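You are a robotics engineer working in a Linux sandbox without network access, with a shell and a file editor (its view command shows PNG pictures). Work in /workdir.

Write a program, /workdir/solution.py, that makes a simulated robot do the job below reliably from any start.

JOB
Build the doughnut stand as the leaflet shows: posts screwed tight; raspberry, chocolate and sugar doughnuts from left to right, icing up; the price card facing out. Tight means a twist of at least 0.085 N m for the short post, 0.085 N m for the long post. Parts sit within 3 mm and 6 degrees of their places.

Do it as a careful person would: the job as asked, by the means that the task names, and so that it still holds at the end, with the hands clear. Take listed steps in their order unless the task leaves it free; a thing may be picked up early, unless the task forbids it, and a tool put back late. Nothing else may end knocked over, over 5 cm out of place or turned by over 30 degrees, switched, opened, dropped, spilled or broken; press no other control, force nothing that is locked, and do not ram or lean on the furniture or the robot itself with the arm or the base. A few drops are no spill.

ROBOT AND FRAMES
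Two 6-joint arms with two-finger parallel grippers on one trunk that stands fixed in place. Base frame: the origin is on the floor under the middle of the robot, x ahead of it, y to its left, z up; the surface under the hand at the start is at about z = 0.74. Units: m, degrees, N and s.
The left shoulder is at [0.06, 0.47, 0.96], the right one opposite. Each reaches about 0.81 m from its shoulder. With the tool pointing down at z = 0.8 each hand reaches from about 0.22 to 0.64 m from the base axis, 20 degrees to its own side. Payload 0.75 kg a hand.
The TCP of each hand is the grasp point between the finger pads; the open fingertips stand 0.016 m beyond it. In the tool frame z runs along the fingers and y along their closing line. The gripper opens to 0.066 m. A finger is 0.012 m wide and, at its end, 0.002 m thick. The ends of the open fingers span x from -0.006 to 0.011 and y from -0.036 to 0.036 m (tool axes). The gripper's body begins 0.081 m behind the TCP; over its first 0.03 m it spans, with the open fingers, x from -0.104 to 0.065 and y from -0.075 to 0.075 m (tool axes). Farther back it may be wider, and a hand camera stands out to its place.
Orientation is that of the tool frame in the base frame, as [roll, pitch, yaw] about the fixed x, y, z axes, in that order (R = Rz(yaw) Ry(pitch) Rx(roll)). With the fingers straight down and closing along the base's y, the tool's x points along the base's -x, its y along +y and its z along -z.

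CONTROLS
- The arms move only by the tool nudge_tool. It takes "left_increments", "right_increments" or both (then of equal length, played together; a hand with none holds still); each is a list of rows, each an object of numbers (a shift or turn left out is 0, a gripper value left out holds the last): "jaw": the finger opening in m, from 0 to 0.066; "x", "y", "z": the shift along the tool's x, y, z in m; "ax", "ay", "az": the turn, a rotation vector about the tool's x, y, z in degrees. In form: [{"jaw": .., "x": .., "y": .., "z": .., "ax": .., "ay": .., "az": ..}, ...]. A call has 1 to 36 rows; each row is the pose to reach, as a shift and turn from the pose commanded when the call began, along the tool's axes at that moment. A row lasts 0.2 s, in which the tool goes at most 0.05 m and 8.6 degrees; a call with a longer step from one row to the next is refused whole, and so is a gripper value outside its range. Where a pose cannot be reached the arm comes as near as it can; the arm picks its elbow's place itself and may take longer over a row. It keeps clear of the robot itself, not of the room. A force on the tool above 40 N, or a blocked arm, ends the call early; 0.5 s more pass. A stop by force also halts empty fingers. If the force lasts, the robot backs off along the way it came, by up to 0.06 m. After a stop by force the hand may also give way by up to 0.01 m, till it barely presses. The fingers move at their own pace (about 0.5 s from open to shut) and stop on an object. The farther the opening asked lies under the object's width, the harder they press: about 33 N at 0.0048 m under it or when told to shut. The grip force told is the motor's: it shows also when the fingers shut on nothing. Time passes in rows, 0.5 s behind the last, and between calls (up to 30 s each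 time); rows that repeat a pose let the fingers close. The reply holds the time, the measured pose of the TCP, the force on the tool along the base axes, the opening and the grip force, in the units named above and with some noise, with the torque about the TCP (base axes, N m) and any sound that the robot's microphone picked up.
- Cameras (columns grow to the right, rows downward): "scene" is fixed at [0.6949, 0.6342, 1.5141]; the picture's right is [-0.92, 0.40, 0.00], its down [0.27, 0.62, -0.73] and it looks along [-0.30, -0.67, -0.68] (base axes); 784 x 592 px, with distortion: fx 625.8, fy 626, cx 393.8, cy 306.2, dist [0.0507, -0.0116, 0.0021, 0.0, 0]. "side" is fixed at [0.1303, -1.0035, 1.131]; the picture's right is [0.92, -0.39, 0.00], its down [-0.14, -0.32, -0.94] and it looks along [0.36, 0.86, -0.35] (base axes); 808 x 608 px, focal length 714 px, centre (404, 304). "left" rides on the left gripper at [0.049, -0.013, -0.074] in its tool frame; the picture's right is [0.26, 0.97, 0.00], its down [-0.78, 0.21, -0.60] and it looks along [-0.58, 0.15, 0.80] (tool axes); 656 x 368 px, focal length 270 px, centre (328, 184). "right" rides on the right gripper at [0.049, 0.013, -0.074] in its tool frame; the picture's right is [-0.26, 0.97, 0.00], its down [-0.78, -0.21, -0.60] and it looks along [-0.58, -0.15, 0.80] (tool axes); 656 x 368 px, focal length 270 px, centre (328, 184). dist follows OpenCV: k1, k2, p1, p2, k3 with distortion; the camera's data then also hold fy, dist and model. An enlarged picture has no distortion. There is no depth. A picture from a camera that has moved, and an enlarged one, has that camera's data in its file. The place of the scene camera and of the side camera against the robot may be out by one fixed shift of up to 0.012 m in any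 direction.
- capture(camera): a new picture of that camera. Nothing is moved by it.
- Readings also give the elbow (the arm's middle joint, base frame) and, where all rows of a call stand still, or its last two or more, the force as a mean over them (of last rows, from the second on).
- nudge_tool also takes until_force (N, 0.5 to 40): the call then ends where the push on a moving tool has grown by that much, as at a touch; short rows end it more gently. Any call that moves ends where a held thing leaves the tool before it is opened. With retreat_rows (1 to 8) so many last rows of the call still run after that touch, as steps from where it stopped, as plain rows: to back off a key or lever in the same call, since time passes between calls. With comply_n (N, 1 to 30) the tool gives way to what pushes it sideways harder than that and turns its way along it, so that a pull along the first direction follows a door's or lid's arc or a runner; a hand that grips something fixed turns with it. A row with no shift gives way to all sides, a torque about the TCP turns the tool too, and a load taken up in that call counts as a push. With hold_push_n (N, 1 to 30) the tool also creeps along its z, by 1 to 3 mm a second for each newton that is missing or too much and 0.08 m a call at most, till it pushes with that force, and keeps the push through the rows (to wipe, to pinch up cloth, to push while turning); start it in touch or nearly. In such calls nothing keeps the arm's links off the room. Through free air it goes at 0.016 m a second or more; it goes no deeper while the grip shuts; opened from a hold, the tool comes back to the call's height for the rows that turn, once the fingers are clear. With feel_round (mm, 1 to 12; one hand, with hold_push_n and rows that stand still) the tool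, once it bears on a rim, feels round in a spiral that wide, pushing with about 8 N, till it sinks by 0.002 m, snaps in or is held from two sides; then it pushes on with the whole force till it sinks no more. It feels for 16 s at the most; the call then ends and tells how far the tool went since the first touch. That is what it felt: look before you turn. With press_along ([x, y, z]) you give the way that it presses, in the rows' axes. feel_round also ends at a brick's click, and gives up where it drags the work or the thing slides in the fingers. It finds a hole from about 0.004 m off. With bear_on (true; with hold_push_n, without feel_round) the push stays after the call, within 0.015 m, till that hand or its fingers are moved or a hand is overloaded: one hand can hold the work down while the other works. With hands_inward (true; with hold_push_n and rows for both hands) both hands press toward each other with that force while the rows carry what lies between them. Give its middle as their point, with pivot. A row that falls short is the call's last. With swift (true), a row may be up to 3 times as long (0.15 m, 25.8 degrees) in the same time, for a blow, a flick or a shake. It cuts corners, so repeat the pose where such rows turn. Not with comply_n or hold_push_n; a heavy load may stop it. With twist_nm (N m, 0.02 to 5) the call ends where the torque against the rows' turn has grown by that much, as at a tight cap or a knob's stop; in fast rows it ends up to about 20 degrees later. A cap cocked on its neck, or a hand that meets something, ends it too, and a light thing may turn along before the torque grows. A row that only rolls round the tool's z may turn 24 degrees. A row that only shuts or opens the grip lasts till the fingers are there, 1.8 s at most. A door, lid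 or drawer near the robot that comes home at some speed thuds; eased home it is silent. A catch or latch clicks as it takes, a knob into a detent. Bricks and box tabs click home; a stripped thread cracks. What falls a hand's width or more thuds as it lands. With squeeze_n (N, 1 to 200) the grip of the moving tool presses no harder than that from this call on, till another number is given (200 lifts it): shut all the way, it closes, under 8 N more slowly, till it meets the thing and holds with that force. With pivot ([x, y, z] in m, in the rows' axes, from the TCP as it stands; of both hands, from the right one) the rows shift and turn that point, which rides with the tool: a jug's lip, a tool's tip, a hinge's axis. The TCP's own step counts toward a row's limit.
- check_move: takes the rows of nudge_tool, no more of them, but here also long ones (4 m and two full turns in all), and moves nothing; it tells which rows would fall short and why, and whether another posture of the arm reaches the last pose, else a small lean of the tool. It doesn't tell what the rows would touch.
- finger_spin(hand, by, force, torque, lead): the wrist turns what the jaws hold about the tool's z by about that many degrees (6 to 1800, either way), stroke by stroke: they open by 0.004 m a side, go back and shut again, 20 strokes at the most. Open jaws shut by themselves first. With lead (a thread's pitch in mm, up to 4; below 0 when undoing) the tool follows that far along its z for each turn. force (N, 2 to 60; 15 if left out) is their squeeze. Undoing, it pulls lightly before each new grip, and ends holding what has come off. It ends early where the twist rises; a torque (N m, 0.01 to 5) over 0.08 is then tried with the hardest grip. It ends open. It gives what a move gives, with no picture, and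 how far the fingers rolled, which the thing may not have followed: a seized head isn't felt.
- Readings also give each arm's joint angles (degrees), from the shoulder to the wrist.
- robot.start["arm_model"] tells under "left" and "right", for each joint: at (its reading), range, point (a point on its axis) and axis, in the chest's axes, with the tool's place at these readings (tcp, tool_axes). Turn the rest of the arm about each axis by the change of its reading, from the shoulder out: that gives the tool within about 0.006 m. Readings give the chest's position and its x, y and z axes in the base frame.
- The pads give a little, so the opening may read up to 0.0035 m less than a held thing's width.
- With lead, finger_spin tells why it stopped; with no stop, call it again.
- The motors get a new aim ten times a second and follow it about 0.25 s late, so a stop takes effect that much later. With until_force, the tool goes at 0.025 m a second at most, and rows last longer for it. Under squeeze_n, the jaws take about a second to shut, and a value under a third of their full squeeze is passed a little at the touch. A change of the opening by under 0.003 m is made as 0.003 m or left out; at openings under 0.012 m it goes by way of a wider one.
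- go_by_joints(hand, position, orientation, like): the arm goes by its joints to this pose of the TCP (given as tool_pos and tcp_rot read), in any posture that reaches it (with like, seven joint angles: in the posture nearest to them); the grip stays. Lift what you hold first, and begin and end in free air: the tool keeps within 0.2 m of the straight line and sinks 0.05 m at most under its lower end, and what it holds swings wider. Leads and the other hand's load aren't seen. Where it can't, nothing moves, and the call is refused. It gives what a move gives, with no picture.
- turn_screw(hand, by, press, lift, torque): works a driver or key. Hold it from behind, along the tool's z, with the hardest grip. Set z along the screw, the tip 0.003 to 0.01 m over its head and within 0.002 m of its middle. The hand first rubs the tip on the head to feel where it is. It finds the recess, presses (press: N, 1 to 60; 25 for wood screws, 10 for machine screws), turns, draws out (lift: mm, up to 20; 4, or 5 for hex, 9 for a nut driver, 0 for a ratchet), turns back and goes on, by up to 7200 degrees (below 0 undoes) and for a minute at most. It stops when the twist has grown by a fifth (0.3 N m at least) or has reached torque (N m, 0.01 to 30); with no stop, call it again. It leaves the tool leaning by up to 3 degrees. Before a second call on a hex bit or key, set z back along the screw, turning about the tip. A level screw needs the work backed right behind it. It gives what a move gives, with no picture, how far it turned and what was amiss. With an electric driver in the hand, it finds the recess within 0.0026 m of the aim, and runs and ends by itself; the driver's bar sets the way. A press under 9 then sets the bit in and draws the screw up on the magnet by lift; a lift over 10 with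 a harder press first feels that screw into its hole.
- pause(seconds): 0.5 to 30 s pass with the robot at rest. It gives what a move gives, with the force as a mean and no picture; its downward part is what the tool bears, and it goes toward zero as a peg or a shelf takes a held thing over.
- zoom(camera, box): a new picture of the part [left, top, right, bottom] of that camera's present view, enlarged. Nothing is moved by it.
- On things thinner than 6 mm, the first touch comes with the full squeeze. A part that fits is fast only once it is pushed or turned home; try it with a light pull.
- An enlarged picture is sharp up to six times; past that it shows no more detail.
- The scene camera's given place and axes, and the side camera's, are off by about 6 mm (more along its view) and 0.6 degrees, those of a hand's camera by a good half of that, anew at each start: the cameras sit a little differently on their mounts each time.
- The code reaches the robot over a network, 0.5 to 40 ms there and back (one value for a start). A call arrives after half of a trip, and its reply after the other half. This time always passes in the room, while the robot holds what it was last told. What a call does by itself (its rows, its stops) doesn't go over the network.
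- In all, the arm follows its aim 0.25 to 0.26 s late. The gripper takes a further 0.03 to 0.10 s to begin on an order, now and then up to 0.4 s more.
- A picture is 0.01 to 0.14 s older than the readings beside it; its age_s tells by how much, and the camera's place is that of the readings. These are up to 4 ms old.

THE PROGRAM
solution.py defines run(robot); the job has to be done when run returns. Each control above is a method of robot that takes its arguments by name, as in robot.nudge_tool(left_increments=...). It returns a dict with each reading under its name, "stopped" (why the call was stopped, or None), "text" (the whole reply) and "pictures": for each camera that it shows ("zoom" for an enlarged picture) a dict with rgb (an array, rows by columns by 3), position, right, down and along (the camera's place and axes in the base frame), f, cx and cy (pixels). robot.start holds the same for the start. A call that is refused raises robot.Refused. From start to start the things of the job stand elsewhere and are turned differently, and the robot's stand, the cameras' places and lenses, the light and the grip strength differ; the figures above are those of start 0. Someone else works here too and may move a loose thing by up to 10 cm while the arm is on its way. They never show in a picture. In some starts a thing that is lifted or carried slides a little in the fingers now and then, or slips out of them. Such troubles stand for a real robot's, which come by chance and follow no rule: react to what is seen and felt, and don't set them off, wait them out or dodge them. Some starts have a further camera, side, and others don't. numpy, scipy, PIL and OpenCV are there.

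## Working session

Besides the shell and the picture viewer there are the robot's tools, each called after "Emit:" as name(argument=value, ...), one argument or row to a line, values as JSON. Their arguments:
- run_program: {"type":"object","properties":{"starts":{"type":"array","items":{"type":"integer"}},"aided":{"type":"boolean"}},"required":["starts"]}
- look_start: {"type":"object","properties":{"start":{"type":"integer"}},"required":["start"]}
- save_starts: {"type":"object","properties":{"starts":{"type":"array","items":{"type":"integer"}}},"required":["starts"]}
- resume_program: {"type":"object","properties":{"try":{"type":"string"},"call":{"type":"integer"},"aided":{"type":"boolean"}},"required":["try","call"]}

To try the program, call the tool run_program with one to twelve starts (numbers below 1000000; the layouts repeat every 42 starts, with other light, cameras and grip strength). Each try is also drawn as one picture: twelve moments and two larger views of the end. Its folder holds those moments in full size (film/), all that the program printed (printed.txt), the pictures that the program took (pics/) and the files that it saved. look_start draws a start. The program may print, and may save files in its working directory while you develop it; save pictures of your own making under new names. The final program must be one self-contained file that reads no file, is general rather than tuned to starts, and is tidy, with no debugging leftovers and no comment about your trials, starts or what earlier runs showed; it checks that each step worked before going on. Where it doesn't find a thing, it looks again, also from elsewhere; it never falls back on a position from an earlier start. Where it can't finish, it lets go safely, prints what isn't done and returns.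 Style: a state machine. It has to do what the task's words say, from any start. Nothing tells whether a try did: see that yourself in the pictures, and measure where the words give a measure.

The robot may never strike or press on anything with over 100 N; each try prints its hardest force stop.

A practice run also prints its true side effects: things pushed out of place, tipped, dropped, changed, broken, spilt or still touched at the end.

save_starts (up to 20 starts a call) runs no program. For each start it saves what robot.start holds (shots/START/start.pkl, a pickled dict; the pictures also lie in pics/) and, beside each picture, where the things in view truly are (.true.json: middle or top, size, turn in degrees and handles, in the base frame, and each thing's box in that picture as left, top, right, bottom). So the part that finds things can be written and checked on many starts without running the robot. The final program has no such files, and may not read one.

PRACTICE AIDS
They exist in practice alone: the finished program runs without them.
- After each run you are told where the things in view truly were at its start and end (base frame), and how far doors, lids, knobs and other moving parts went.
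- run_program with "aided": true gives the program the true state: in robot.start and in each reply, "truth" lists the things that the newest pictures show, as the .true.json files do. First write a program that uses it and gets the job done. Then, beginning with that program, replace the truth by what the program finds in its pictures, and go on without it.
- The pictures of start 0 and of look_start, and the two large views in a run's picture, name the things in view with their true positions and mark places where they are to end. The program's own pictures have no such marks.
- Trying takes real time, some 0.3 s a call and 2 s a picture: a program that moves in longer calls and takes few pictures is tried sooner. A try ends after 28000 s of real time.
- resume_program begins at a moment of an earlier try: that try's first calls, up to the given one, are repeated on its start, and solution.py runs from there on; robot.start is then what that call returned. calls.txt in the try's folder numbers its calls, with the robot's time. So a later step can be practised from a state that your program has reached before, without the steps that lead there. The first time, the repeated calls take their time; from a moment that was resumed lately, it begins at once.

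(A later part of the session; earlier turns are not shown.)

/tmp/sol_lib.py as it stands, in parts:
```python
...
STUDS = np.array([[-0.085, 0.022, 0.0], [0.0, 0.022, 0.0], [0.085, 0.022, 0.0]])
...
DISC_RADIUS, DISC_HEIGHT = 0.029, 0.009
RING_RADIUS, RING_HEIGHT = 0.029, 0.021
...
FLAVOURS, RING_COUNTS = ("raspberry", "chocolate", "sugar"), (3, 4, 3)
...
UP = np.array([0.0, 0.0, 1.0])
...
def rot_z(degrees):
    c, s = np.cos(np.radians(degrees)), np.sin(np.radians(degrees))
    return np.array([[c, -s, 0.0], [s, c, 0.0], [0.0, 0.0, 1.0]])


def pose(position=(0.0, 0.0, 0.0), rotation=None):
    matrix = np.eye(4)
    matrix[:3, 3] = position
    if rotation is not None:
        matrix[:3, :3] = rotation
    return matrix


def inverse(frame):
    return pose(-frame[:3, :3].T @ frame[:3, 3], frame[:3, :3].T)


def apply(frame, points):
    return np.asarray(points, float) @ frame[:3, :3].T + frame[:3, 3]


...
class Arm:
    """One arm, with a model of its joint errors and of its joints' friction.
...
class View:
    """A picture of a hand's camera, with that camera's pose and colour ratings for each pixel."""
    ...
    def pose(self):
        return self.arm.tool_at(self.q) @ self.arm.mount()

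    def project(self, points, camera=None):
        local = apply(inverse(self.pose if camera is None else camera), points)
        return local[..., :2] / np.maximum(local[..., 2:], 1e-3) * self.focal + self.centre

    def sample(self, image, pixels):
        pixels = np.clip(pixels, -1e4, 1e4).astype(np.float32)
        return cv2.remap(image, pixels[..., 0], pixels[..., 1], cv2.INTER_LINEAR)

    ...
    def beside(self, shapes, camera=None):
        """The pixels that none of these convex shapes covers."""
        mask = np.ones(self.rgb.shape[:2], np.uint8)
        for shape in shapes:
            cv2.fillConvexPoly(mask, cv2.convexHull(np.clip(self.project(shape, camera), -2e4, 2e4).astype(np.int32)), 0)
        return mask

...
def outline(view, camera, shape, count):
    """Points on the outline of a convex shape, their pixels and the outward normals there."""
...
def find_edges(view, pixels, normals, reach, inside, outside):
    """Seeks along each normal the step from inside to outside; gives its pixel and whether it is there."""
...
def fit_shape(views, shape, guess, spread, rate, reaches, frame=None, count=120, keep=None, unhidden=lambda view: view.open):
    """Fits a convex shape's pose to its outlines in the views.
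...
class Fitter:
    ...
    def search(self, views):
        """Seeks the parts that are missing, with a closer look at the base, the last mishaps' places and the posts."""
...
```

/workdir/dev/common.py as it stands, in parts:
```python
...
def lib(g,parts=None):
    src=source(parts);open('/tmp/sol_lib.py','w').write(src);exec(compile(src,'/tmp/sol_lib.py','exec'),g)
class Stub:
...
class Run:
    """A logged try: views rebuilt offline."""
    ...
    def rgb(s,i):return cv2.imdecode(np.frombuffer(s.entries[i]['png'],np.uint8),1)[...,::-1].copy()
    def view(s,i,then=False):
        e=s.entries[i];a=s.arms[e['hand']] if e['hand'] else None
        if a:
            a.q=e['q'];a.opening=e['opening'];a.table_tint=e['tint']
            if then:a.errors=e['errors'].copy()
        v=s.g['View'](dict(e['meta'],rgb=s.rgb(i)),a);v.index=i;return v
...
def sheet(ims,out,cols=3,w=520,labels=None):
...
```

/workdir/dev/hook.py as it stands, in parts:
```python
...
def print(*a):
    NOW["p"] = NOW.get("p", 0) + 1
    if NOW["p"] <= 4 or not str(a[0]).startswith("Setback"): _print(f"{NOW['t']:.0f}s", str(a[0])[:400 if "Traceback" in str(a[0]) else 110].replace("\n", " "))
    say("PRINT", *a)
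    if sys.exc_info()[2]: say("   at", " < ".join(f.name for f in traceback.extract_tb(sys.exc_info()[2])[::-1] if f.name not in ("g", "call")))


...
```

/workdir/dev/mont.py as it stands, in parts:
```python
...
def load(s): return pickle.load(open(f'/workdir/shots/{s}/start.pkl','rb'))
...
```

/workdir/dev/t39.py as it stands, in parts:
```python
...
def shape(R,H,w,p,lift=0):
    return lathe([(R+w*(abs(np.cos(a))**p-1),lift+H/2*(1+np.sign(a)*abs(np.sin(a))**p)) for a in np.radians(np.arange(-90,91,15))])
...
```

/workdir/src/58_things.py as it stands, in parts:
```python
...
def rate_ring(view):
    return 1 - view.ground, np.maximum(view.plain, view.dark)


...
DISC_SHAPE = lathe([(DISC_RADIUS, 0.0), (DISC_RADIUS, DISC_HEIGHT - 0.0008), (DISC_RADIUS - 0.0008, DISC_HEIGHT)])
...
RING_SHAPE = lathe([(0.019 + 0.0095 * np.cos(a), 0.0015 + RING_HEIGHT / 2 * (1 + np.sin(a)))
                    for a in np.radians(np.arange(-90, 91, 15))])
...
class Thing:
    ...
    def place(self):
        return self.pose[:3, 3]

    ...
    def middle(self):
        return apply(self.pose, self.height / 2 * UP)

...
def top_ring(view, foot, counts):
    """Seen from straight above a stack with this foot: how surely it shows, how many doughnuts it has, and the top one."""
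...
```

```bash
cd /workdir/dev; cat common.py; grep -n "stack" -B3 -A22 hook.py | head -90; grep -n "def plan_overhead" -A28 ../src/65_plan.py; cat ../src/10_head.py
```

```text
import glob,pickle,sys,json,os
import numpy as np
np.set_printoptions(precision=2,suppress=True,linewidth=200)
def source(parts=None):
    return ''.join(open(f).read() for f in sorted(glob.glob('/workdir/src/*.py')) if parts is None or int(os.path.basename(f)[:2])<=parts)
def lib(g,parts=None):
    src=source(parts);open('/tmp/sol_lib.py','w').write(src);exec(compile(src,'/tmp/sol_lib.py','exec'),g)
class Stub:
    class Refused(Exception):pass
    def __init__(s,n):s.start=pickle.load(open(f'/workdir/shots/{n}/start.pkl','rb'))
TRUTH=pickle.load(open('/workdir/dev/truth.pkl','rb'))

import cv2
class Run:
    """A logged try: views rebuilt offline."""
    def __init__(s,path,g,own_errors=True):
        s.path=path if '/' in path else f'/workdir/runs/{path}' if os.path.isdir(f'/workdir/runs/{path}') else sorted(glob.glob(f'/workdir/runs/{path}*'))[-1]
        s.log=pickle.load(open(s.path+'/log.pkl','rb'));s.n=int(s.path.split('start')[-1]);s.g=g
        s.robot=Stub(s.n if os.path.isdir(f"/workdir/shots/{s.n}") else s.n%42)
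        s.entries=[e for e in s.log if e['kind']=='view'];s.notes=[e for e in s.log if e['kind']=='note'];s.calls=[e for e in s.log if e['kind']=='call']
        s.arms={h:g['Arm'](s.robot,h) for h in('left','right')}
        for h,a in s.arms.items():
            es=[e for e in s.entries if e['hand']==h]
            if es:a.errors=es[-1]['errors'].copy()
    def rgb(s,i):return cv2.imdecode(np.frombuffer(s.entries[i]['png'],np.uint8),1)[...,::-1].copy()
    def view(s,i,then=False):
        e=s.entries[i];a=s.arms[e['hand']] if e['hand'] else None
        if a:
            a.q=e['q'];a.opening=e['opening'];a.table_tint=e['tint']
            if then:a.errors=e['errors'].copy()
        v=s.g['View'](dict(e['meta'],rgb=s.rgb(i)),a);v.index=i;return v
    def tagged(s,tag):return [e['index'] for e in s.entries if e['tag']==tag]
def sheet(ims,out,cols=3,w=520,labels=None):
    res=[]
    for k,im in enumerate(ims):
        im=np.asarray(im)
        if im.ndim==2:im=np.dstack([np.clip(im*255 if im.dtype!=np.uint8 else im,0,255).astype(np.uint8)]*3)
        im=cv2.resize(im[...,::-1].copy(),(w,int(im.shape[0]*w/im.shape[1])),interpolation=cv2.INTER_AREA if im.shape[1]>w else cv2.INTER_CUBIC)
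        cv2.putText(im,str(labels[k] if labels else k),(4,14),0,0.5,(0,255,255),1);res.append(im)
    rows=[]
    for i in range(0,len(res),cols):
        r=res[i:i+cols];h=max(x.shape[0] for x in r)
        rows.append(np.hstack([np.pad(x,((0,h-x.shape[0]),(0,0),(0,0))) for x in r]+[np.zeros((h,w,3),np.uint8)]*(cols-len(r))))
    cv2.imwrite('/workdir/out/'+out,np.vstack(rows))
153-wrap_call(Fitter, "put_aside", tag=True, before=lambda f: say("put_aside"))
154-
155-
156:def _stack(r, f, stud):
157-    t = None
158-    if r is not None and NOW["truth"]:
159-        p = f.stand.place(r.place) + 0.0105 * UP
160-        c = [x for x in NOW["truth"] if "dough" in x["name"] and np.linalg.norm(np.array(x["centre"]) - p) < 0.013]
161-        refs = [x["centre"][:2] for x in NOW["truth"] if ("disc" in x["name"] or "post" in x["name"]) and flat_distance(x["centre"], p) < 0.013]
162-        refs += [apply(pose(np.r_[x["centre"][:2], 0], rot_z(x["yaw"])), STUDS[stud])[:2] for x in NOW["truth"] if "base" in x["name"]]
163-        if c and refs: t = (np.array(c[0]["centre"][:2]) - np.mean(refs, 0)) * 1e3
164:    say("   stack", stud, len(f.bench.built[stud]) - 2, r and r.kind, r and (f.stand.pose[:3, :3] @ (r.place - STUDS[stud]))[:2] * 1e3, "true", t)
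165:wrap_call(Fitter, "read_stack", tag=True, after=_stack)
166-wrap_call(Fitter, "retake_ring", tag=True, after=lambda r, f, *a: say("   retaken", r is not None, f.arm.hand, "tilt %.0f" % lean(f.arm.tool[:3, 2]), f.arm.opening))
167-
168-
169-def true_near(p):
170-    c = sorted((x for x in NOW["truth"] or [] if "centre" in x), key=lambda x: np.linalg.norm(np.array(x["centre"]) - p))[:1]
171-    return c and {k: v for k, v in c[0].items() if k not in ("box", "handles", "boxes")}
172-wrap_call(Fitter, "study", tag=True, after=lambda r, f, t: (say("study", r, t.kind, t.middle * 1e3, "lean %.0f to %.0f" % (lean(t.pose[:3, 2]), heading(t.pose[:3, 2])), true_near(t.middle)), note(what="study", thing=t.kind, found=t.pose, ok=r)))
173-wrap_call(Bench, "seek", after=lambda r, b, k, v: (say("seek", k, [t.middle * 1e3 for t in r]), note(what="seek", thing=k, views=[x.index for x in v], **state_of(b))))
174-wrap_call(Bench, "read_posts", after=lambda r, b, a: say("posts", [t.kind for t in b.things if t.kind in POSTS], b.built))
175-wrap_call(Fitter, "check_card", tag=True, after=lambda r, f: say("card in slot", f.bench.card_in_slot))
176-wrap_call(Fitter, "search", tag=True)
177-wrap_call(None, "fit_shape", after=lambda r, views, shape, guess, *a, **k: TAG[0] == "check_card" and shape is CARD_SHAPE and say("card fit", len(views), mm(inverse(guess) @ r[0]), "s%.2f" % r[1]))
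124:def plan_overhead(arms, bench, eye, working):
125-    """Ways to look down from this place."""
126-    rotations = [tool_rotation(azimuth, tilt) for azimuth in range(0, 360, 15) for tilt in (-17, -24, -31)]
127-    return plan_looks(bench, [(0.0, arm, pose(eye - rotation @ arm.mount()[:3, 3], rotation))
128-                              for arm in arms for rotation in rotations], working)
129-
130-
131-def plan_facing(arms, bench, card, working):
132-    """Ways to see a face of the card in its slot: its front or, steeply over the stacks, its back."""
133-    def look(arm, rotation):
134-        tool = tool_seeing(arm, card.middle, 0.2, rotation)
135-        beside, behind, above = apply(inverse(card.pose) @ tool, arm.mount()[:3, 3])
136-        return min(30 * abs(behind / above + 0.47), 6 + 30 * abs(behind / above - 0.33)) + 3 * abs(beside / above), arm, tool
137-
138-    return plan_looks(bench, [look(arm, tool_rotation(azimuth, tilt) @ rot_z(turn)) for arm in arms for turn in (-50, 0, 50)
139-                              for azimuth in range(0, 360, 20) for tilt in (0, 15, 30, 45)], working)
140-
141-
142-def plan_regrip(arms, bench, ring, working):
143-    """The arm and the tool pose with which a doughnut on its post can be gripped, if need be by its upper part."""
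144-    obstacles = bench.obstacles(under=ring.place)
145-
146-    def option(arm, rotation, rise):
147-        grip = shifted(ring.grip_pose(rotation), rise * UP)
148-        tools = [grip, shifted(grip, 0.02 * UP), shifted(grip, 0.05 * UP), grip @ pose((0.0, 0.0, -0.04))]
149-        cost = awkwardness(arm, tools, WIDE_OPEN, obstacles, 0.6) + 3 * unseen_marble(arm, tools[-1], bench.stand)
150-        return cost + lean(rotation[:, 2]) / 15 + rise / 0.004 + 2 * (arm is not working), (arm, grip)
151-
152-    return cheapest(option(arm, tool_rotation(azimuth, tilt), rise) for arm in arms for tilt in TILTS
"""Builds the doughnut stand of the leaflet."""
from enum import Enum, auto

import cv2
import numpy as np
from scipy import ndimage
from scipy.optimize import least_squares
from scipy.spatial.transform import Rotation

# ---------------------------------------------------------------- the parts (m)
TABLE = 0.740
TRAY = TABLE + 0.006
SLAB = np.array([0.270, 0.130, 0.025])
MARBLE = TABLE + 0.028
# Places on the stand: origin in the middle of the marble's top, -y towards the customer.
STUDS = np.array([[-0.085, 0.022, 0.0], [0.0, 0.022, 0.0], [0.085, 0.022, 0.0]])
STUD_HEIGHT = 0.017
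SLOT = np.array([0.0, -0.048, 0.0])
BRASS = np.array([0.074, 0.012, 0.011])
DISC_RADIUS, DISC_HEIGHT = 0.029, 0.009
RING_RADIUS, RING_HEIGHT = 0.029, 0.021
POST_RADIUS, FERRULE = 0.007, 0.011
POST_LENGTHS = {"short post": 0.085, "long post": 0.106}
THREAD_START = DISC_HEIGHT + 0.004      # a post's foot over the marble when its thread begins to bite
THREAD_TURNS, THREAD_PITCH = 4.0, 0.001
CARD = np.array([0.060, 0.003, 0.046])
RACK, RACK_HOLES, RACK_FLOOR = np.array([0.180, 0.060, 0.030]), (-0.06, 0.0, 0.06), 0.008
HOLDER, HOLDER_FLOOR = np.array([0.076, 0.052, 0.012]), 0.012
LEAFLET, LEAFLET_LEAN = np.array([0.43, 0.30]), 0.25
# What goes on each stud, from left to right as the customer sees it.
POSTS = ("short post", "long post", "short post")
FLAVOURS, RING_COUNTS = ("raspberry", "chocolate", "sugar"), (3, 4, 3)
OVERTURNED = "overturned doughnut"      # one that lies icing down, which hides its flavour
PART_COUNTS = {"disc": 3, "short post": 2, "long post": 1, "card": 1, **dict(zip(FLAVOURS, RING_COUNTS))}
UP = np.array([0.0, 0.0, 1.0])


class Setback(Exception):
    """A step did not work out; the state machine looks again and repeats it."""
```

```bash
cd /workdir/dev; cat > t133.py <<'EOF'
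# collects the read_stack views with their truth
from common import *
import re
lib(globals())
out=[]
for d in sorted(glob.glob('/workdir/runs/057*'))+['/workdir/runs/053_start49']:
    r=Run(d,globals())
    for l in open(d+'/trace.txt'):
        m=re.search(r'v(\d+)\s+stack (\d) (\d) (\w+) \[(.*?)\] true \[(.*?)\]',l)
        if m:
            i=int(m[1])-1
            while r.entries[i]['tag']!='read_stack':i-=1
            e=r.entries[i]
            out.append(dict(run=d,i=i,stud=int(m[2]),count=int(m[3]),kind=m[4],meas=np.array(m[5].split(),float),true=np.array(m[6].split(),float)))
    print(d,set(n['what'] for n in r.notes), r.entries[i].keys(), r.entries[i]['meta'])
    print([ {k:(v if k!='x' else 0) for k,v in n.items()} for n in r.notes if n['what']=='track'][-1:])
pickle.dump(out,open('/tmp/stacks.pkl','wb'));print(len(out))
EOF
python3 t133.py | tail -12; cat ../src/55_calib.py
```

```text
[]
/workdir/runs/057_start67 {'end', 'veins', 'snap', 'bench', 'fit'} dict_keys(['kind', 'index', 'meta', 'tag', 'tint', 'png', 'hand', 'q', 'opening', 'errors']) {'position': array([0.37, 0.04, 1.  ]), 'right': array([-0.48,  0.88,  0.08]), 'down': array([0.86, 0.44, 0.25]), 'along': array([ 0.18,  0.19, -0.96]), 'f': 269.9, 'cx': 328.0, 'cy': 184.0, 'age_s': 0.022}
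[]
/workdir/runs/057_start68 {'end', 'veins', 'snap', 'bench', 'fit'} dict_keys(['kind', 'index', 'meta', 'tag', 'tint', 'png', 'hand', 'q', 'opening', 'errors']) {'position': array([0.43, 0.15, 0.98]), 'right': array([0.97, 0.26, 0.04]), 'down': array([ 0.22, -0.89,  0.39]), 'along': array([ 0.14, -0.37, -0.92]), 'f': 269.9, 'cx': 328.0, 'cy': 184.0, 'age_s': 0.028}
[]
/workdir/runs/057_start69 {'end', 'study', 'veins', 'snap', 'bench', 'fit'} dict_keys(['kind', 'index', 'meta', 'tag', 'tint', 'png', 'hand', 'q', 'opening', 'errors']) {'position': array([0.41, 0.12, 0.99]), 'right': array([-0.18,  0.98,  0.13]), 'down': array([0.95, 0.14, 0.27]), 'along': array([ 0.25,  0.17, -0.95]), 'f': 269.9, 'cx': 328.0, 'cy': 184.0, 'age_s': 0.029}
[]
/workdir/runs/057_start71 {'end', 'study', 'veins', 'snap', 'bench', 'fit'} dict_keys(['kind', 'index', 'meta', 'tag', 'tint', 'png', 'hand', 'q', 'opening', 'errors']) {'position': array([0.46, 0.09, 0.96]), 'right': array([-0.95,  0.3 ,  0.04]), 'down': array([0.29, 0.88, 0.37]), 'along': array([ 0.08,  0.36, -0.93]), 'f': 269.9, 'cx': 328.0, 'cy': 184.0, 'age_s': 0.035}
[]
/workdir/runs/053_start49 {'end', 'veins', 'snap', 'bench', 'fit'} dict_keys(['kind', 'index', 'meta', 'tag', 'tint', 'png', 'hand', 'q', 'opening', 'errors']) {'position': array([0.38, 0.1 , 0.98]), 'right': array([ 1.  , -0.  ,  0.04]), 'down': array([-0.01, -0.95,  0.31]), 'along': array([ 0.04, -0.31, -0.95]), 'f': 269.9, 'cx': 328.0, 'cy': 184.0, 'age_s': 0.034}
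[]
122
def calibration_poses(arm, stand, obstacles, count):
    """Views of the slab that tell most about the arm's errors, in a short order."""
    random, points, choices = np.random.default_rng(0), hand_points(WIDE_OPEN), []
    bearing, corners = heading(stand[:3, 3] - arm.shoulder), apply(stand, SLAB_SHAPE)
    for _ in range(6000):
        rotation = (tool_rotation(bearing + random.uniform(-70, 70), random.uniform(-15, 50))
                    @ rot_z(random.uniform(-160, 160)))
        tool = tool_seeing(arm, stand[:3, 3], random.uniform(0.21, 0.36), rotation, random.uniform(70, 130))
        camera = tool @ arm.mount()
        q = arm.joints_for(tool)
        if q is None or q[4] < 20 or q[2] < 30:
            continue
        sight = camera[:3, 3] - stand[:3, 3]
        local = apply(inverse(camera), corners)
        if (lean(sight / np.linalg.norm(sight)) < 50 and np.min(local[:, 1] / local[:, 2]) > -0.80
                and clearance(apply(tool, points), obstacles) > 0.03):
            choices.append(q)
        if len(choices) == 200:
            break
    slopes = []
    for q in choices:
        back = inverse(arm.tool_at(q) @ arm.mount()) @ stand
        moves = [inverse(stand) @ arm.tool_at(q, errors) @ arm.mount(errors) @ back
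                 for errors in arm.errors + 0.1 * np.diag(ERROR_SPREAD)]
        own = np.array([to_twist(move) for move in moves]).T / 0.1
        slopes.append(np.hstack([own, np.diag((0.01, 0.01, 0, 0, 0, 2.0))[:, [0, 1, 5]]]) / SIGHTING_NOISE[:, None])
    known, chosen = np.eye(18), []
    while len(chosen) < min(count, len(choices)):
        gains = [np.linalg.slogdet(known + slope.T @ slope)[1] * (k not in chosen) for k, slope in enumerate(slopes)]
        chosen.append(int(np.argmax(gains)))
        known += slopes[chosen[-1]].T @ slopes[chosen[-1]]
    left, order = [choices[k] for k in chosen], [arm.q]
    while left:
        order.append(left.pop(int(np.argmin([np.abs(q - order[-1]).max() for q in left]))))
    return order[1:]


class Stand:
    """The marble base: where it is, how its veins look to each hand, and the sightings that calibrate the arms."""

    def __init__(self):
        self.pose, self.veins, self.sightings, self.tips = None, {}, [], {}

    def place(self, local):
        return apply(self.pose, local)

    def dazzles(self, arm):
        """Whether the marble is so bright to this hand's camera that its veins are lost."""
        return np.nanstd(self.veins[arm.hand]) < 0.018

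    def locate(self, view, guess):
        """The slab's pose as this view shows it, or None."""
        spread = (0.03, 0.03, 0.001, 0.2, 0.2, 8.0) if view.arm in self.tips else (0.03, 0.03, 0.02, 5.0, 5.0, 8.0)
        for attempt in range(2):
            start = spot_slab(Atlas([view]))[0] if attempt else guess
            if start is None:
                return None
            found, support = fit_slab(view, start, spread, (0.035, 0.015, 0.006, 0.003, 0.002))
            if view.arm in self.tips and support > 0.4 and (fine := self.sharpen(view, found, (8, 3))) is not found:
                return fine
            if support > 0.75 and abs(wrap(heading(found[:, 0]) - heading(guess[:, 0]))) < 30:
                return found
        return None

    def sharpen(self, view, rough, reaches):
        """The slab's pose by its veins, if enough of them show; else the rough one."""
        found, agreeing = fit_veins(view, rough, self.veins[view.arm.hand], (0.01, 0.01, 0.01, 3.0, 3.0, 3.0), reaches)
        return found if agreeing >= 25 else rough

    def track(self, view):
        """The slab's pose as it shows from here, which takes out what is left of the arm's errors; None if unseen."""
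        found, agreeing = fit_veins(view, self.pose, self.veins[view.arm.hand], (0.004, 0.004, 0.001, 0.01, 0.01, 0.4), (16, 4))
        if agreeing >= 8:
            return found
        found, support = fit_slab(view, self.pose, (0.002, 0.002, 0.0005, 0.05, 0.05, 0.2), (0.007, 0.003, 0.0015))
        return found if support > 0.8 else None

    def learn_veins(self, views, slabs):
        """Merges the views into one picture of the veins; returns the slab's pose in each, now placed by that."""
        for _ in range(2):
            images = [vein_image(view, inverse(slab) @ view.pose) for view, slab in zip(views, slabs)]
            weight = sum(weight for _, weight in images)
            veins = sum(image for image, _ in images) / np.maximum(weight, 1)
            self.veins[views[0].arm.hand] = np.where(weight > 0, veins, np.nan).astype(np.float32)
            slabs = [self.sharpen(view, slab, (5,)) for view, slab in zip(views, slabs)]
        return slabs

    def calibrate_on(self, views, guess):
        """Fits the arms and the slab's pose anew, with these views of it that one more hand has taken."""
        seen = [(view, slab) for view in views if (slab := self.locate(view, guess)) is not None]
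        if len(seen) < 0.6 * len(views):
            raise Setback("the base does not show where it was expected")
        views, slabs = zip(*seen)
        slabs, arms = self.learn_veins(views, slabs), [*self.tips, views[0].arm]
        self.sightings += [(view.arm, view.q, inverse(slab) @ view.pose) for view, slab in zip(views, slabs)]
        guess = calibrate(arms, self.sightings, guess, self.tips.values())     # tells where to seek the fingertips
        self.tips[arms[-1]] = (views[0], fingertip_edges(views))
        self.pose = calibrate(arms, self.sightings, guess, self.tips.values())
```

```bash
cd /workdir/dev; grep -n '"veins"' hook.py; cat > t133.py <<'EOF'
# collects the read_stack views with their truth
from common import *
import re
lib(globals())
out=[]
for d in sorted(glob.glob('/workdir/runs/057*'))+['/workdir/runs/053_start49']:
    r=Run(d,globals())
    for l in open(d+'/trace.txt'):
        m=re.search(r'v(\d+)\s+stack (\d) (\d) (\w+) \[(.*?)\] true \[(.*?)\]',l)
        if m:
            i=int(m[1])-1
            while r.entries[i]['tag']!='read_stack':i-=1
            k=[j for j,e in enumerate(r.log) if e['kind']=='view' and e['index']==i][0]
            n=next(e for e in r.log[k:] if e['kind']=='note' and e['what']=='veins')
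            if not out: print({a:np.shape(b) for a,b in n.items()})
            out.append(dict(run=d,i=i,stud=int(m[2]),count=int(m[3]),kind=m[4],meas=np.array(m[5].split(),float),true=np.array(m[6].split(),float),note=n,entry=r.entries[i]))
pickle.dump(out,open('/tmp/stacks.pkl','wb'));print(len(out))
EOF
python3 t133.py | tail -12
```

```text
66:    if TAG[0] != "calibrate": say("   veins", r[1], mm(inverse(guess) @ r[0])[[0, 1, 2, 5]]); note(what="veins", guess=guess, found=r[0], n=r[1])
113:    d = state_of(job.bench); d["veins"] = None
123:    b.stand.pose, b.stand.veins = d.pop("pose"), {h: v.astype(np.float32) for h, v in d.pop("veins").items()}Traceback (most recent call last):
  File "/workdir/dev/t133.py", line 13, in <module>
    k=[j for j,e in enumerate(r.log) if e['kind']=='view' and e['index']==i][0]
      ~~~~~~~~~~~~~~~~~~~~~~~~~~~~~~~~~~~~~~~~~~~~~~~~~~~~~~~~~~~~~~~~~~~~~~^^^
IndexError: list index out of range
```

```bash
cd /workdir/dev; sed -i "s/if e\['kind'\]=='view' and e\['index'\]==i\]/if e is r.entries[i]]/" t133.py; python3 t133.py | tail -3; python3 - <<'EOF'
import pickle
D=pickle.load(open('/tmp/stacks.pkl','rb'))
print([(d['run'][-11:],d['i'],d['entry']['index']) for d in D if d['i']!=d['entry']['index']][:10])
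EOF
sed -n 20,62p hook.py
```

```text
{'kind': (), 'view': (), 'what': (), 'guess': (4, 4), 'found': (4, 4), 'n': ()}
122
[('057_start61', -1, 181), ('057_start62', -1, 213), ('057_start65', -1, 174), ('057_start66', -1, 157), ('057_start67', -1, 154), ('057_start68', -1, 177), ('057_start69', -1, 262), ('057_start71', -307, 170), ('053_start49', -1, 18)]
            if reply.get("sound"): say("SOUND", reply["sound"])
            if reply.get("stopped") and "torque grew" not in reply["stopped"]: say("STOP", reply["stopped"][:110])
            LOG.append(dict(kind="call", n=NOW["n"], name=name, kw=kw, reply=slim, truth=reply.get("truth")))
            return reply
        return call


def nviews(): return sum(e["kind"] == "view" for e in LOG)
def say(*a): TRACE.append(f"{NOW['t']:.0f}s c{NOW['n']} v{nviews() - 1} " + " ".join(str(x) for x in a))
def mm(T): return to_twist(T) * [1e3, 1e3, 1e3, 1, 1, 1]
def note(**kw): LOG.append(dict(kind="note", view=nviews() - 1, **kw))
_view_init = View.__init__


def _logged_view(self, picture, arm=None):
    tint = arm.table_tint if arm else None
    _view_init(self, picture, arm)
    self.index = nviews()
    LOG.append(dict(kind="view", index=self.index, meta={k: v for k, v in picture.items() if k != "rgb"}, tag=TAG[0], tint=tint,
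                    png=cv2.imencode(".png", self.rgb[..., ::-1])[1].tobytes(),
                    hand=arm and arm.hand, q=arm and arm.q.copy(), opening=arm and arm.opening, errors=arm and arm.errors.copy()))


View.__init__ = _logged_view


def wrap_call(owner, name, before=None, after=None, tag=False):
    if owner is not None and not hasattr(owner, name): return
    f = globals()[name] if owner is None else getattr(owner, name)
    def g(*a, **k):
        old = TAG[0]
        if tag: TAG[0] = name
        try:
            if before: before(*a, **k)
            r = f(*a, **k)
            if after: after(r, *a, **k)
            return r
        finally: TAG[0] = old
    if owner is None: globals()[name] = g
    else: setattr(owner, name, g)


def _fit(r, t, views, guess, spread, reaches=True, **k):
```

```bash
cd /workdir/dev; sed -i "s/i=int(m\[1\])-1/i=int(m[1])/" t133.py; python3 t133.py | tail -1; cat > t134.py <<'EOF'
from common import *
lib(globals())
D=pickle.load(open('/tmp/stacks.pkl','rb'))
ARMS={}
def view_of(d):
    e=d['entry'];n=int(d['run'].split('start')[-1])
    key=(n,e['hand'])
    if key not in ARMS: ARMS[key]=Arm(Stub(n if os.path.isdir(f"/workdir/shots/{n}") else n%42),e['hand'])
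    a=ARMS[key];a.q=e['q'];a.opening=e['opening'];a.table_tint=e['tint'];a.errors=e['errors'].copy()
    return View(dict(e['meta'],rgb=cv2.imdecode(np.frombuffer(e['png'],np.uint8),1)[...,::-1].copy()),a)
if __name__=='__main__':
    ims=[];lab=[]
    for d in D:
        if d['count']==1 and d['kind']=='chocolate':
            v=view_of(d);base=d['note']['found'];foot=base@pose(STUDS[d['stud']]+DISC_HEIGHT*UP)
            s,c,ring=top_ring(v,foot,range(1,3))
            m=v.project(ring.middle[None])[0].astype(int);R=48;Z=5
            im=cv2.resize(v.rgb[m[1]-R:m[1]+R,m[0]-R:m[0]+R],None,fx=Z,fy=Z,interpolation=cv2.INTER_CUBIC)
            pts,px,nm=outline(v,inverse(ring.pose)@v.pose,RING_SHAPE,120)
            size=np.linalg.norm(ring.middle-v.pose[:3,3])/v.focal
            hits,good=find_edges(v,px,nm,0.003/size,*rate_ring(v))
            for h in hits[good][::2]:cv2.circle(im,tuple(((h-m+R+0.5)*Z).astype(int)),1,(0,255,0),-1)
            ims.append(im);lab.append(f"{d['run'][-2:]} m{d['meas']} t{d['true']}")
            print(lab[-1],(ring.place-foot[:3,3])*1e3,round(s,2),d['note']['n'],'cam',(v.pose[:3,3]-foot[:3,3])*1e3)
    sheet(ims,'a.png',4,400,lab)
EOF
python3 t134.py
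```

```text
122
61 m[ 1.9 -1.1] t[ 2.  -2.5] [ 1.92 -1.12  7.75] 0.94 77 cam [  0.26   1.16 204.22]
61 m[0.5 0.2] t[-0.  -1.5] [0.46 0.25 4.06] 0.9 76 cam [  0.44   0.56 214.63]
62 m[0.3 0.4] t[0.6 0.9] [0.32 0.4  2.  ] 0.85 77 cam [ -0.21  -0.4  208.99]
65 m[1.1 1.5] t[1.5 2.9] [1.07 1.48 3.59] 0.98 98 cam [ -0.58   0.51 204.63]
65 m[-0.   0.7] t[-0.5  1.9] [-0.    0.67  1.64] 0.92 99 cam [ -0.24   0.17 209.79]
66 m[1.  1.2] t[1.9 2.8] [1.   1.23 4.62] 0.86 51 cam [ -0.71   0.46 208.06]
67 m[1.7 1.4] t[2.  0.4] [1.73 1.35 5.98] 0.88 55 cam [ -5.27   3.66 213.1 ]
67 m[ 0.8 -0.3] t[ 1.  -1.6] [ 0.79 -0.29  2.46] 0.87 59 cam [ -1.15   1.92 210.83]
68 m[ 0.4 -1.1] t[-0.2 -0.5] [ 0.39 -1.14  2.61] 0.87 62 cam [ -0.22  -0.83 210.46]
69 m[ 0.4 -0.8] t[-1.1 -1.1] [ 0.38 -0.78  0.62] 0.89 70 cam [  0.85   0.04 209.33]
71 m[-0.7  0.3] t[-1.5 -0.7] [-0.7   0.29  2.83] 0.88 85 cam [ -0.22  -0.27 211.02]
```

View /workdir/out/a.png

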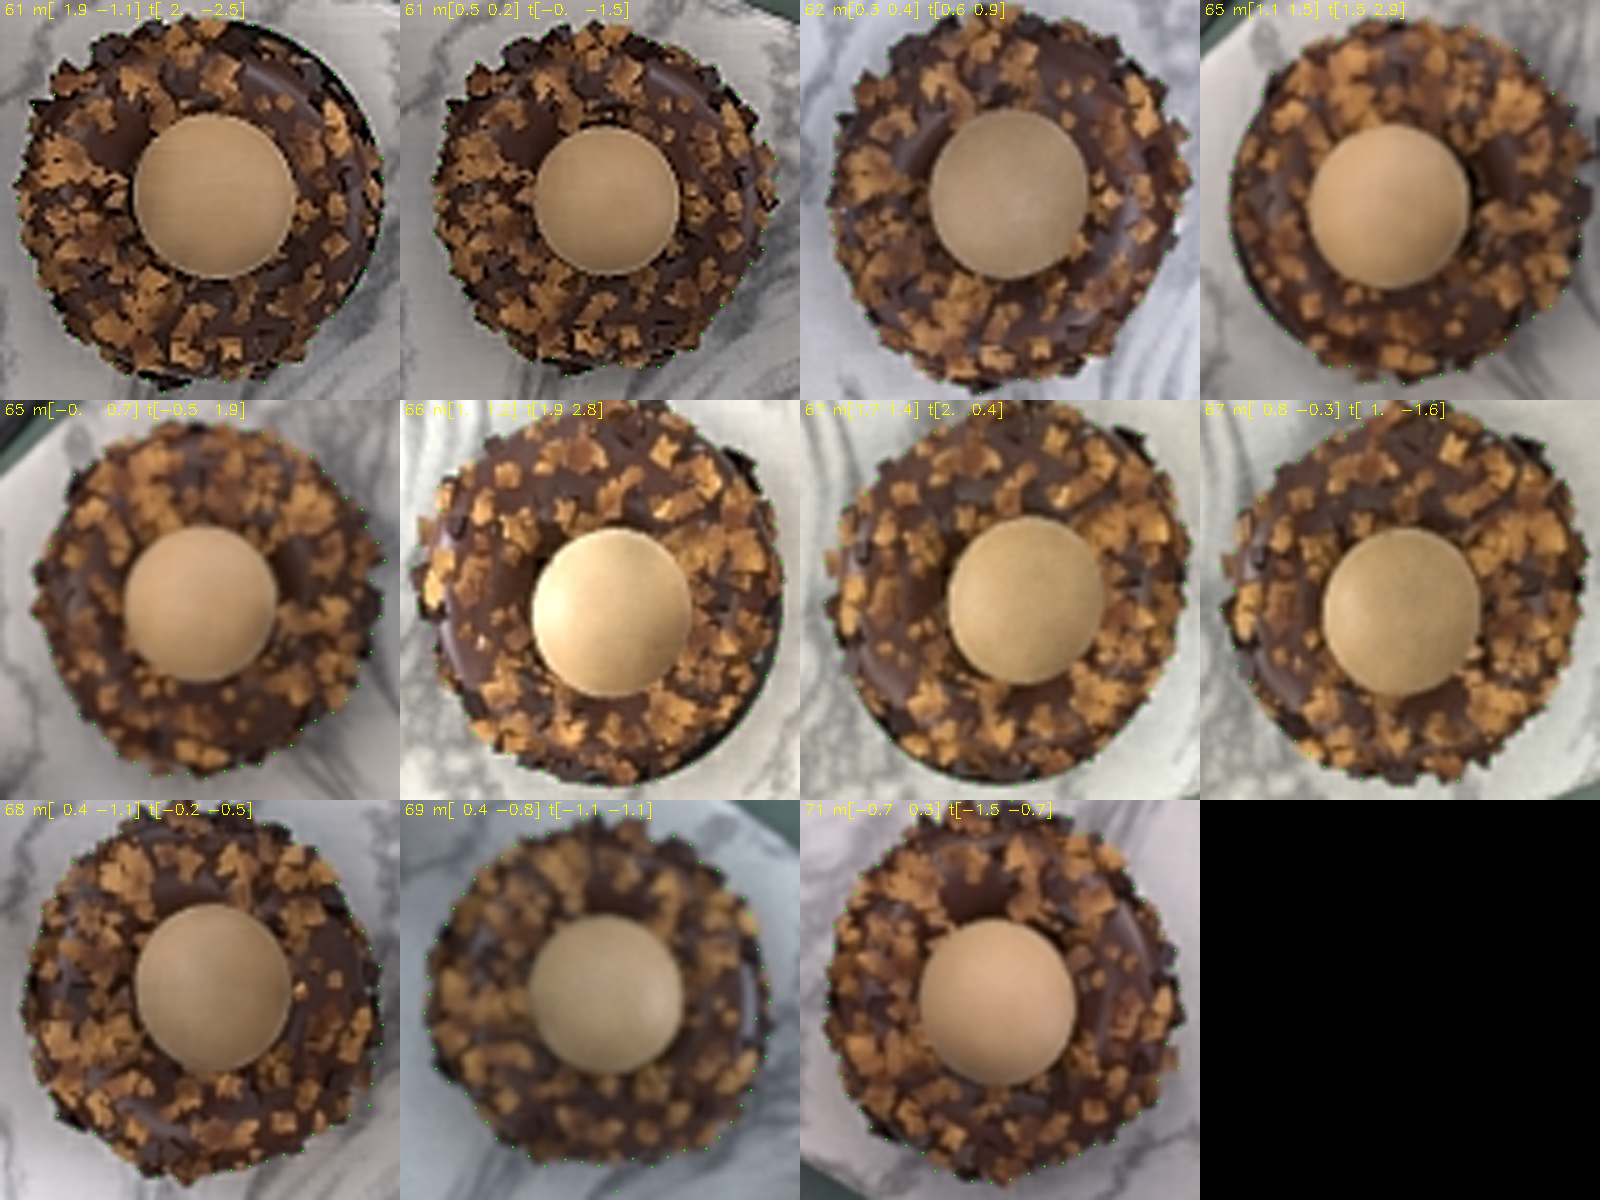

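```bash
cd /workdir/dev; cat > t135.py <<'EOF'
from common import *
lib(globals())
D=pickle.load(open('/tmp/stacks.pkl','rb'))
last=None
for d in D:
    if d['run']!=last: r=Run(d['run'],globals());last=d['run']
    k=[j for j,e in enumerate(r.log) if e['kind']=='view' and e['index']==d['i']][0]
    T=next(e['truth'] for e in r.log[k::-1] if e['kind']=='call' and e['truth'])
    p=apply(d['note']['found'],STUDS[d['stud']]+(DISC_HEIGHT+RING_HEIGHT*(d['count']-0.5))*UP)
    d['ring']=min((x for x in T if 'dough' in x['name']),key=lambda x:np.linalg.norm(np.array(x['centre'])-p))
    d['T']=[{k:v for k,v in x.items() if k not in('box','handles')} for x in T]
print(D[0]['ring'],D[4]['ring'],D[-1]['ring'])
print([x for x in T if 'base' in x['name'] or 'post' in x['name']])
pickle.dump(D,open('/tmp/stacks.pkl','wb'))
EOF
python3 t135.py
```

```text
{'name': 'mini raspberry doughnut', 'centre': [0.396, 0.022, 0.787], 'size': [0.056, 0.053, 0.021], 'yaw': 110.0, 'tilt': 0, 'foot_top_z': [0.777, 0.798]} {'name': 'mini chocolate doughnut', 'centre': [0.403, 0.106, 0.787], 'size': [0.056, 0.053, 0.021], 'yaw': -158.0, 'tilt': 0, 'foot_top_z': [0.777, 0.798]} {'name': 'mini sugar doughnut', 'centre': [0.462, 0.097, 0.829], 'size': [0.056, 0.053, 0.021], 'yaw': 1.0, 'tilt': 0, 'foot_top_z': [0.819, 0.84]}
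[{'name': 'marble stand base', 'centre': [0.378, 0.071, 0.762], 'size': [0.27, 0.13, 0.045], 'yaw': 3.0, 'tilt': 0, 'foot_top_z': [0.74, 0.785]}, {'name': 'short post', 'centre': [0.293, 0.089, 0.819], 'size': [0.014, 0.014, 0.085], 'yaw': -117.0, 'tilt': 0, 'foot_top_z': [0.777, 0.862]}]
```

```bash
cd /workdir/dev; cat > t136.py <<'EOF'
from t134 import *
# rectified crops in the ring's true body frame
ims=[];lab=[]
for fl in FLAVOURS:
    E=[];crops=[]
    for d in D:
        if d['kind']!=fl:continue
        e=rot_z(-d['ring']['yaw'])[:2,:2]@(d['meas']-d['true']);E.append(e)
        v=view_of(d);base=d['note']['found']
        c=apply(base,STUDS[d['stud']]+(DISC_HEIGHT+RING_HEIGHT*(d['count']-0.5)+0.002)*UP)+np.r_[d['meas'],0]/1e3
        g=np.mgrid[-0.036:0.036:0.0003,-0.036:0.036:0.0003]
        P=c+np.stack([g[1],-g[0],0*g[0]],-1)@rot_z(d['ring']['yaw']).T
        crops.append(v.sample(v.rgb,v.project(P)))
    E=np.array(E);print(fl,len(E),'body bias',E.mean(0),'sd',E.std(0))
    ims+=crops[:16:4]+[np.mean(crops,0).astype(np.uint8)]
sheet(ims,'a.png',5,300)
EOF
python3 t136.py
```

```text
raspberry 37 body bias [ 0.75 -0.02] sd [0.45 0.44]
chocolate 48 body bias [-0.42 -0.43] sd [0.52 0.69]
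sugar 37 body bias [-0.44 -0.29] sd [0.49 0.46]
```

View /workdir/out/a.png

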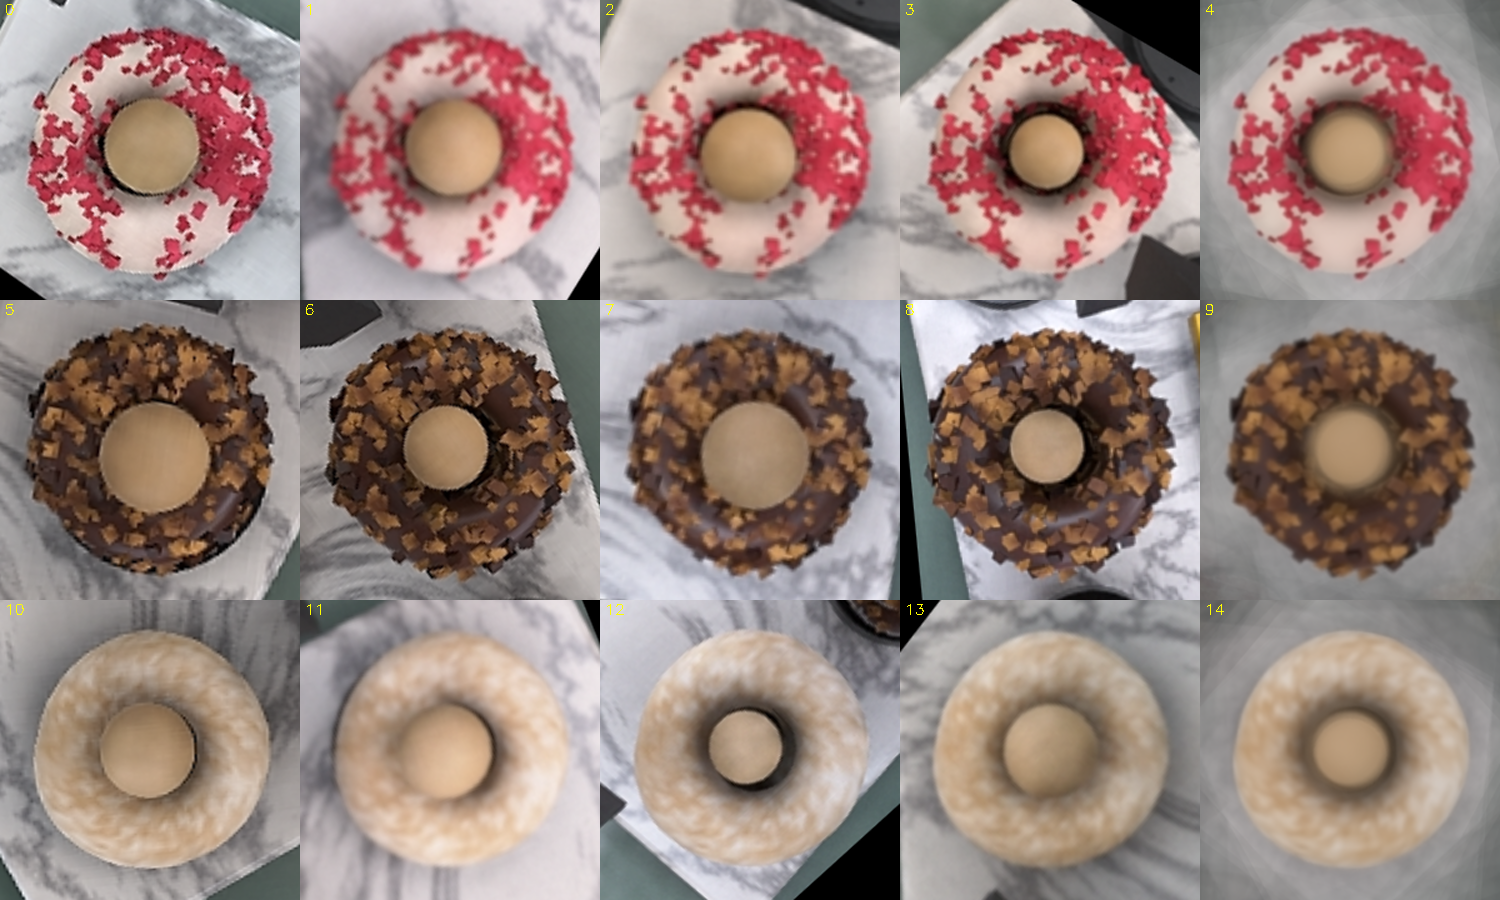

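```bash
cd /workdir/dev; cat > t137.py <<'EOF'
from t134 import *
B={'raspberry':(0.75,0),'chocolate':(-0.42,-0.43),'sugar':(-0.44,-0.29)}
res={}
for d in D:
    v=view_of(d);base=d['note']['found'];foot=base@pose(STUDS[d['stud']]+DISC_HEIGHT*UP)
    s,c,ring=top_ring(v,foot,range(max(1,d['count']-1),d['count']+2))
    z=(ring.place[2]-foot[2,3]-RING_HEIGHT*(c-1))*1e3
    res.setdefault(('z',d['kind'],c),[]).append([z,0])
    want=d['true']+rot_z(d['ring']['yaw'])[:2,:2]@B[d['kind']]
    if d['count']==1:
        line=f"{d['run'][-2:]} {d['kind'][:4]} want {want} old {d['meas']}"
        res.setdefault(('old',d['kind']),[]).append(d['meas']-want)
        for k in (1.02,1.04,1.06):
            g=pose(np.r_[ring.place[:2],foot[2,3]],foot[:3,:3])
            f,s=fit_shape([v],RING_SHAPE,g,(0.004,0.004,0.0005,0.01,0.01,0.01),rate_ring,(0.003,)*3,unhidden=lambda view:view.open*view.beside([apply(foot,DISC_SHAPE*(k,k,0))]))
            m=(f[:2,3]-foot[:2,3])*1e3;line+=f" {m} {s:.2f}"
            res.setdefault((k,d['kind']),[]).append(m-want)
        print(line)
for k,x in res.items():
    x=np.array(x);print(k,x.mean(0),np.sqrt((x**2).mean(0)) if k[0]!='z' else x.std(0))
EOF
python3 t137.py
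```

```text
61 rasp want [0.54 0.6 ] old [0.7 0.7] [1.15 0.91] 0.90 [1.54 0.65] 0.91 [0.7  0.68] 0.00
61 choc want [ 2.23 -1.94] old [ 1.9 -1.1] [ 3.79 -2.2 ] 0.92 [ 3.83 -2.12] 0.93 [ 3.83 -1.98] 0.96
61 choc want [ 0.23 -0.94] old [0.5 0.2] [1.7  0.04] 0.92 [ 1.79 -0.37] 0.96 [0.46 0.25] 0.00
61 suga want [-0.68  0.23] old [-0.5  0.3] [-0.36  0.4 ] 1.00 [-0.14  0.45] 1.00 [-0.52  0.3 ] 0.00
62 rasp want [-0.45  1.37] old [0.5 0.9] [0.64 1.36] 0.83 [0.73 1.38] 0.81 [0.77 1.31] 0.79
62 choc want [0.31 0.38] old [0.3 0.4] [0.49 0.52] 0.82 [0.32 0.4 ] 0.00 [0.32 0.4 ] 0.00
62 suga want [-0.5  -1.38] old [-1.1 -1.2] [-0.23 -0.82] 0.90 [-0.24 -0.89] 0.85 [-0.17 -1.1 ] 0.42
62 suga want [-0.5  -1.38] old [-0.8 -1.2] [-0.29 -0.97] 0.87 [-0.27 -1.03] 0.87 [-0.15 -1.21] 0.55
65 rasp want [-1.47 -0.4 ] old [-1.4 -0.6] [-1.65 -0.56] 0.86 [-1.67 -0.69] 0.89 [-1.67 -0.73] 0.88
65 choc want [1.32 2.33] old [1.1 1.5] [2.15 2.27] 0.90 [2.14 2.29] 0.93 [1.5  2.15] 0.82
65 choc want [-0.7   1.33] old [-0.   0.7] [0.28 0.87] 0.92 [0.46 0.84] 0.93 [-0.    0.67] 0.00
65 suga want [ 3.32 -1.73] old [ 2.5 -1.3] [ 1.98 -0.95] 1.00 [ 1.96 -0.93] 1.00 [ 1.97 -0.94] 1.00
65 suga want [0.33 0.27] old [-0.2  0.7] [-0.04  0.09] 1.00 [0.62 0.34] 1.00 [-0.23  0.74] 0.00
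66 rasp want [-0.39 -0.28] old [-0.9 -1. ] [-1.23 -1.13] 0.89 [-1.22 -1.21] 0.89 [-1.28 -1.1 ] 0.89
66 choc want [2.39 3.14] old [1.  1.2] [1.72 2.04] 0.68 [1.4  2.46] 0.66 [1.34 2.4 ] 0.69
66 suga want [0.55 0.08] old [1.  0.2] [ 0.73 -0.13] 1.00 [ 0.67 -0.14] 1.00 [ 0.61 -0.12] 0.60
67 rasp want [0.18 2.08] old [0.1 2.2] [-0.12  3.23] 0.86 [0.01 3.28] 0.86 [-0.05  3.26] 0.86
67 rasp want [0.19 1.07] old [-0.2  1.1] [-0.36  2.04] 0.83 [-0.07  2.  ] 0.83 [-0.28  2.11] 0.80
67 choc want [2.43 0.82] old [1.7 1.4] [3.31 0.66] 0.84 [3.36 0.45] 0.83 [3.35 0.22] 0.88
67 choc want [ 1.43 -1.18] old [ 0.8 -0.3] [ 1.66 -0.78] 0.90 [ 2.09 -0.54] 0.84 [ 0.79 -0.29] 0.00
67 suga want [ 0.3  -1.05] old [-0.5  0.1] [-0.12 -0.02] 0.93 [-0.46  0.14] 0.00 [-0.46  0.14] 0.00
68 rasp want [-1.49  0.84] old [-1.1  1.3] [-1.5   1.55] 0.96 [-1.44  1.61] 0.98 [-1.47  1.58] 1.00
68 rasp want [-0.5  -0.16] old [-0.5 -0. ] [-0.85 -0.01] 0.94 [-0.96 -0.05] 0.98 [-0.49 -0.04] 0.00
68 choc want [ 0.09 -1.03] old [ 0.4 -1.1] [ 0.7  -1.19] 0.77 [ 0.87 -0.94] 0.82 [-0.11 -2.43] 0.78
68 suga want [-1.17  0.17] old [-0.3 -0.4] [-0.24 -0.36] 0.98 [-0.58  0.34] 0.98 [-0.34 -0.39] 0.00
69 rasp want [ 0.53 -0.24] old [ 0.1 -0.2] [ 0.05 -0.74] 0.99 [ 0.05 -0.77] 1.00 [ 0.1  -0.24] 0.00
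69 choc want [-0.51 -0.98] old [ 0.4 -0.8] [ 0.75 -1.13] 0.87 [-0.49 -1.96] 0.87 [ 0.38 -0.78] 0.00
69 suga want [ 0.74 -0.69] old [ 0.6 -0.6] [-0.16 -0.52] 0.99 [-0.24 -0.47] 1.00 [ 0.6  -0.57] 0.00
71 rasp want [-2.29  0.04] old [-1. -0.] [-1.49  0.09] 0.96 [-1.45 -0.05] 0.98 [-1.32 -0.37] 0.88
71 choc want [-1.1  -0.25] old [-0.7  0.3] [-1.73 -0.16] 0.83 [-1.66  0.15] 0.80 [-0.7   0.29] 0.00
71 suga want [-0.49 -0.02] old [-0.6  0. ] [-0.24 -0.1 ] 0.97 [-0.29 -0.42] 0.97 [-0.61  0.01] 0.00
('z', 'raspberry', 1) [2.25 0.  ] [0.46 0.  ]
('old', 'raspberry') [ 0.14 -0.05] [0.58 0.32]
(1.02, 'raspberry') [-0.02  0.18] [0.61 0.62]
(1.04, 'raspberry') [0.07 0.12] [0.66 0.64]
(1.06, 'raspberry') [0.02 0.15] [0.61 0.63]
('z', 'raspberry', 2) [1.69 0.  ] [0.79 0.  ]
('z', 'raspberry', 3) [2.19 0.  ] [0.8 0. ]
('z', 'chocolate', 1) [3.47 0.  ] [1.96 0.  ]
('old', 'chocolate') [-0.06  0.07] [0.65 0.87]
(1.02, 'chocolate') [ 0.61 -0.07] [0.95 0.5 ]
(1.04, 'chocolate') [ 0.55 -0.09] [0.97 0.5 ]
(1.06, 'chocolate') [ 0.27 -0.07] [0.77 0.73]
('z', 'chocolate', 2) [2.16 0.  ] [1.11 0.  ]
('z', 'chocolate', 3) [3.08 0.  ] [1.2 0. ]
('z', 'chocolate', 4) [2.87 0.  ] [0.85 0.  ]
('z', 'sugar', 1) [-2.73  0.  ] [0.94 0.  ]
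('old', 'sugar') [-0.18  0.21] [0.55 0.46]
(1.02, 'sugar') [-0.09  0.21] [0.64 0.51]
(1.04, 'sugar') [-0.09  0.29] [0.66 0.52]
(1.06, 'sugar') [-0.12  0.24] [0.61 0.52]
('z', 'sugar', 2) [-2.33  0.  ] [0.76 0.  ]
('z', 'sugar', 3) [-1.15  0.  ] [0.52 0.  ]
```

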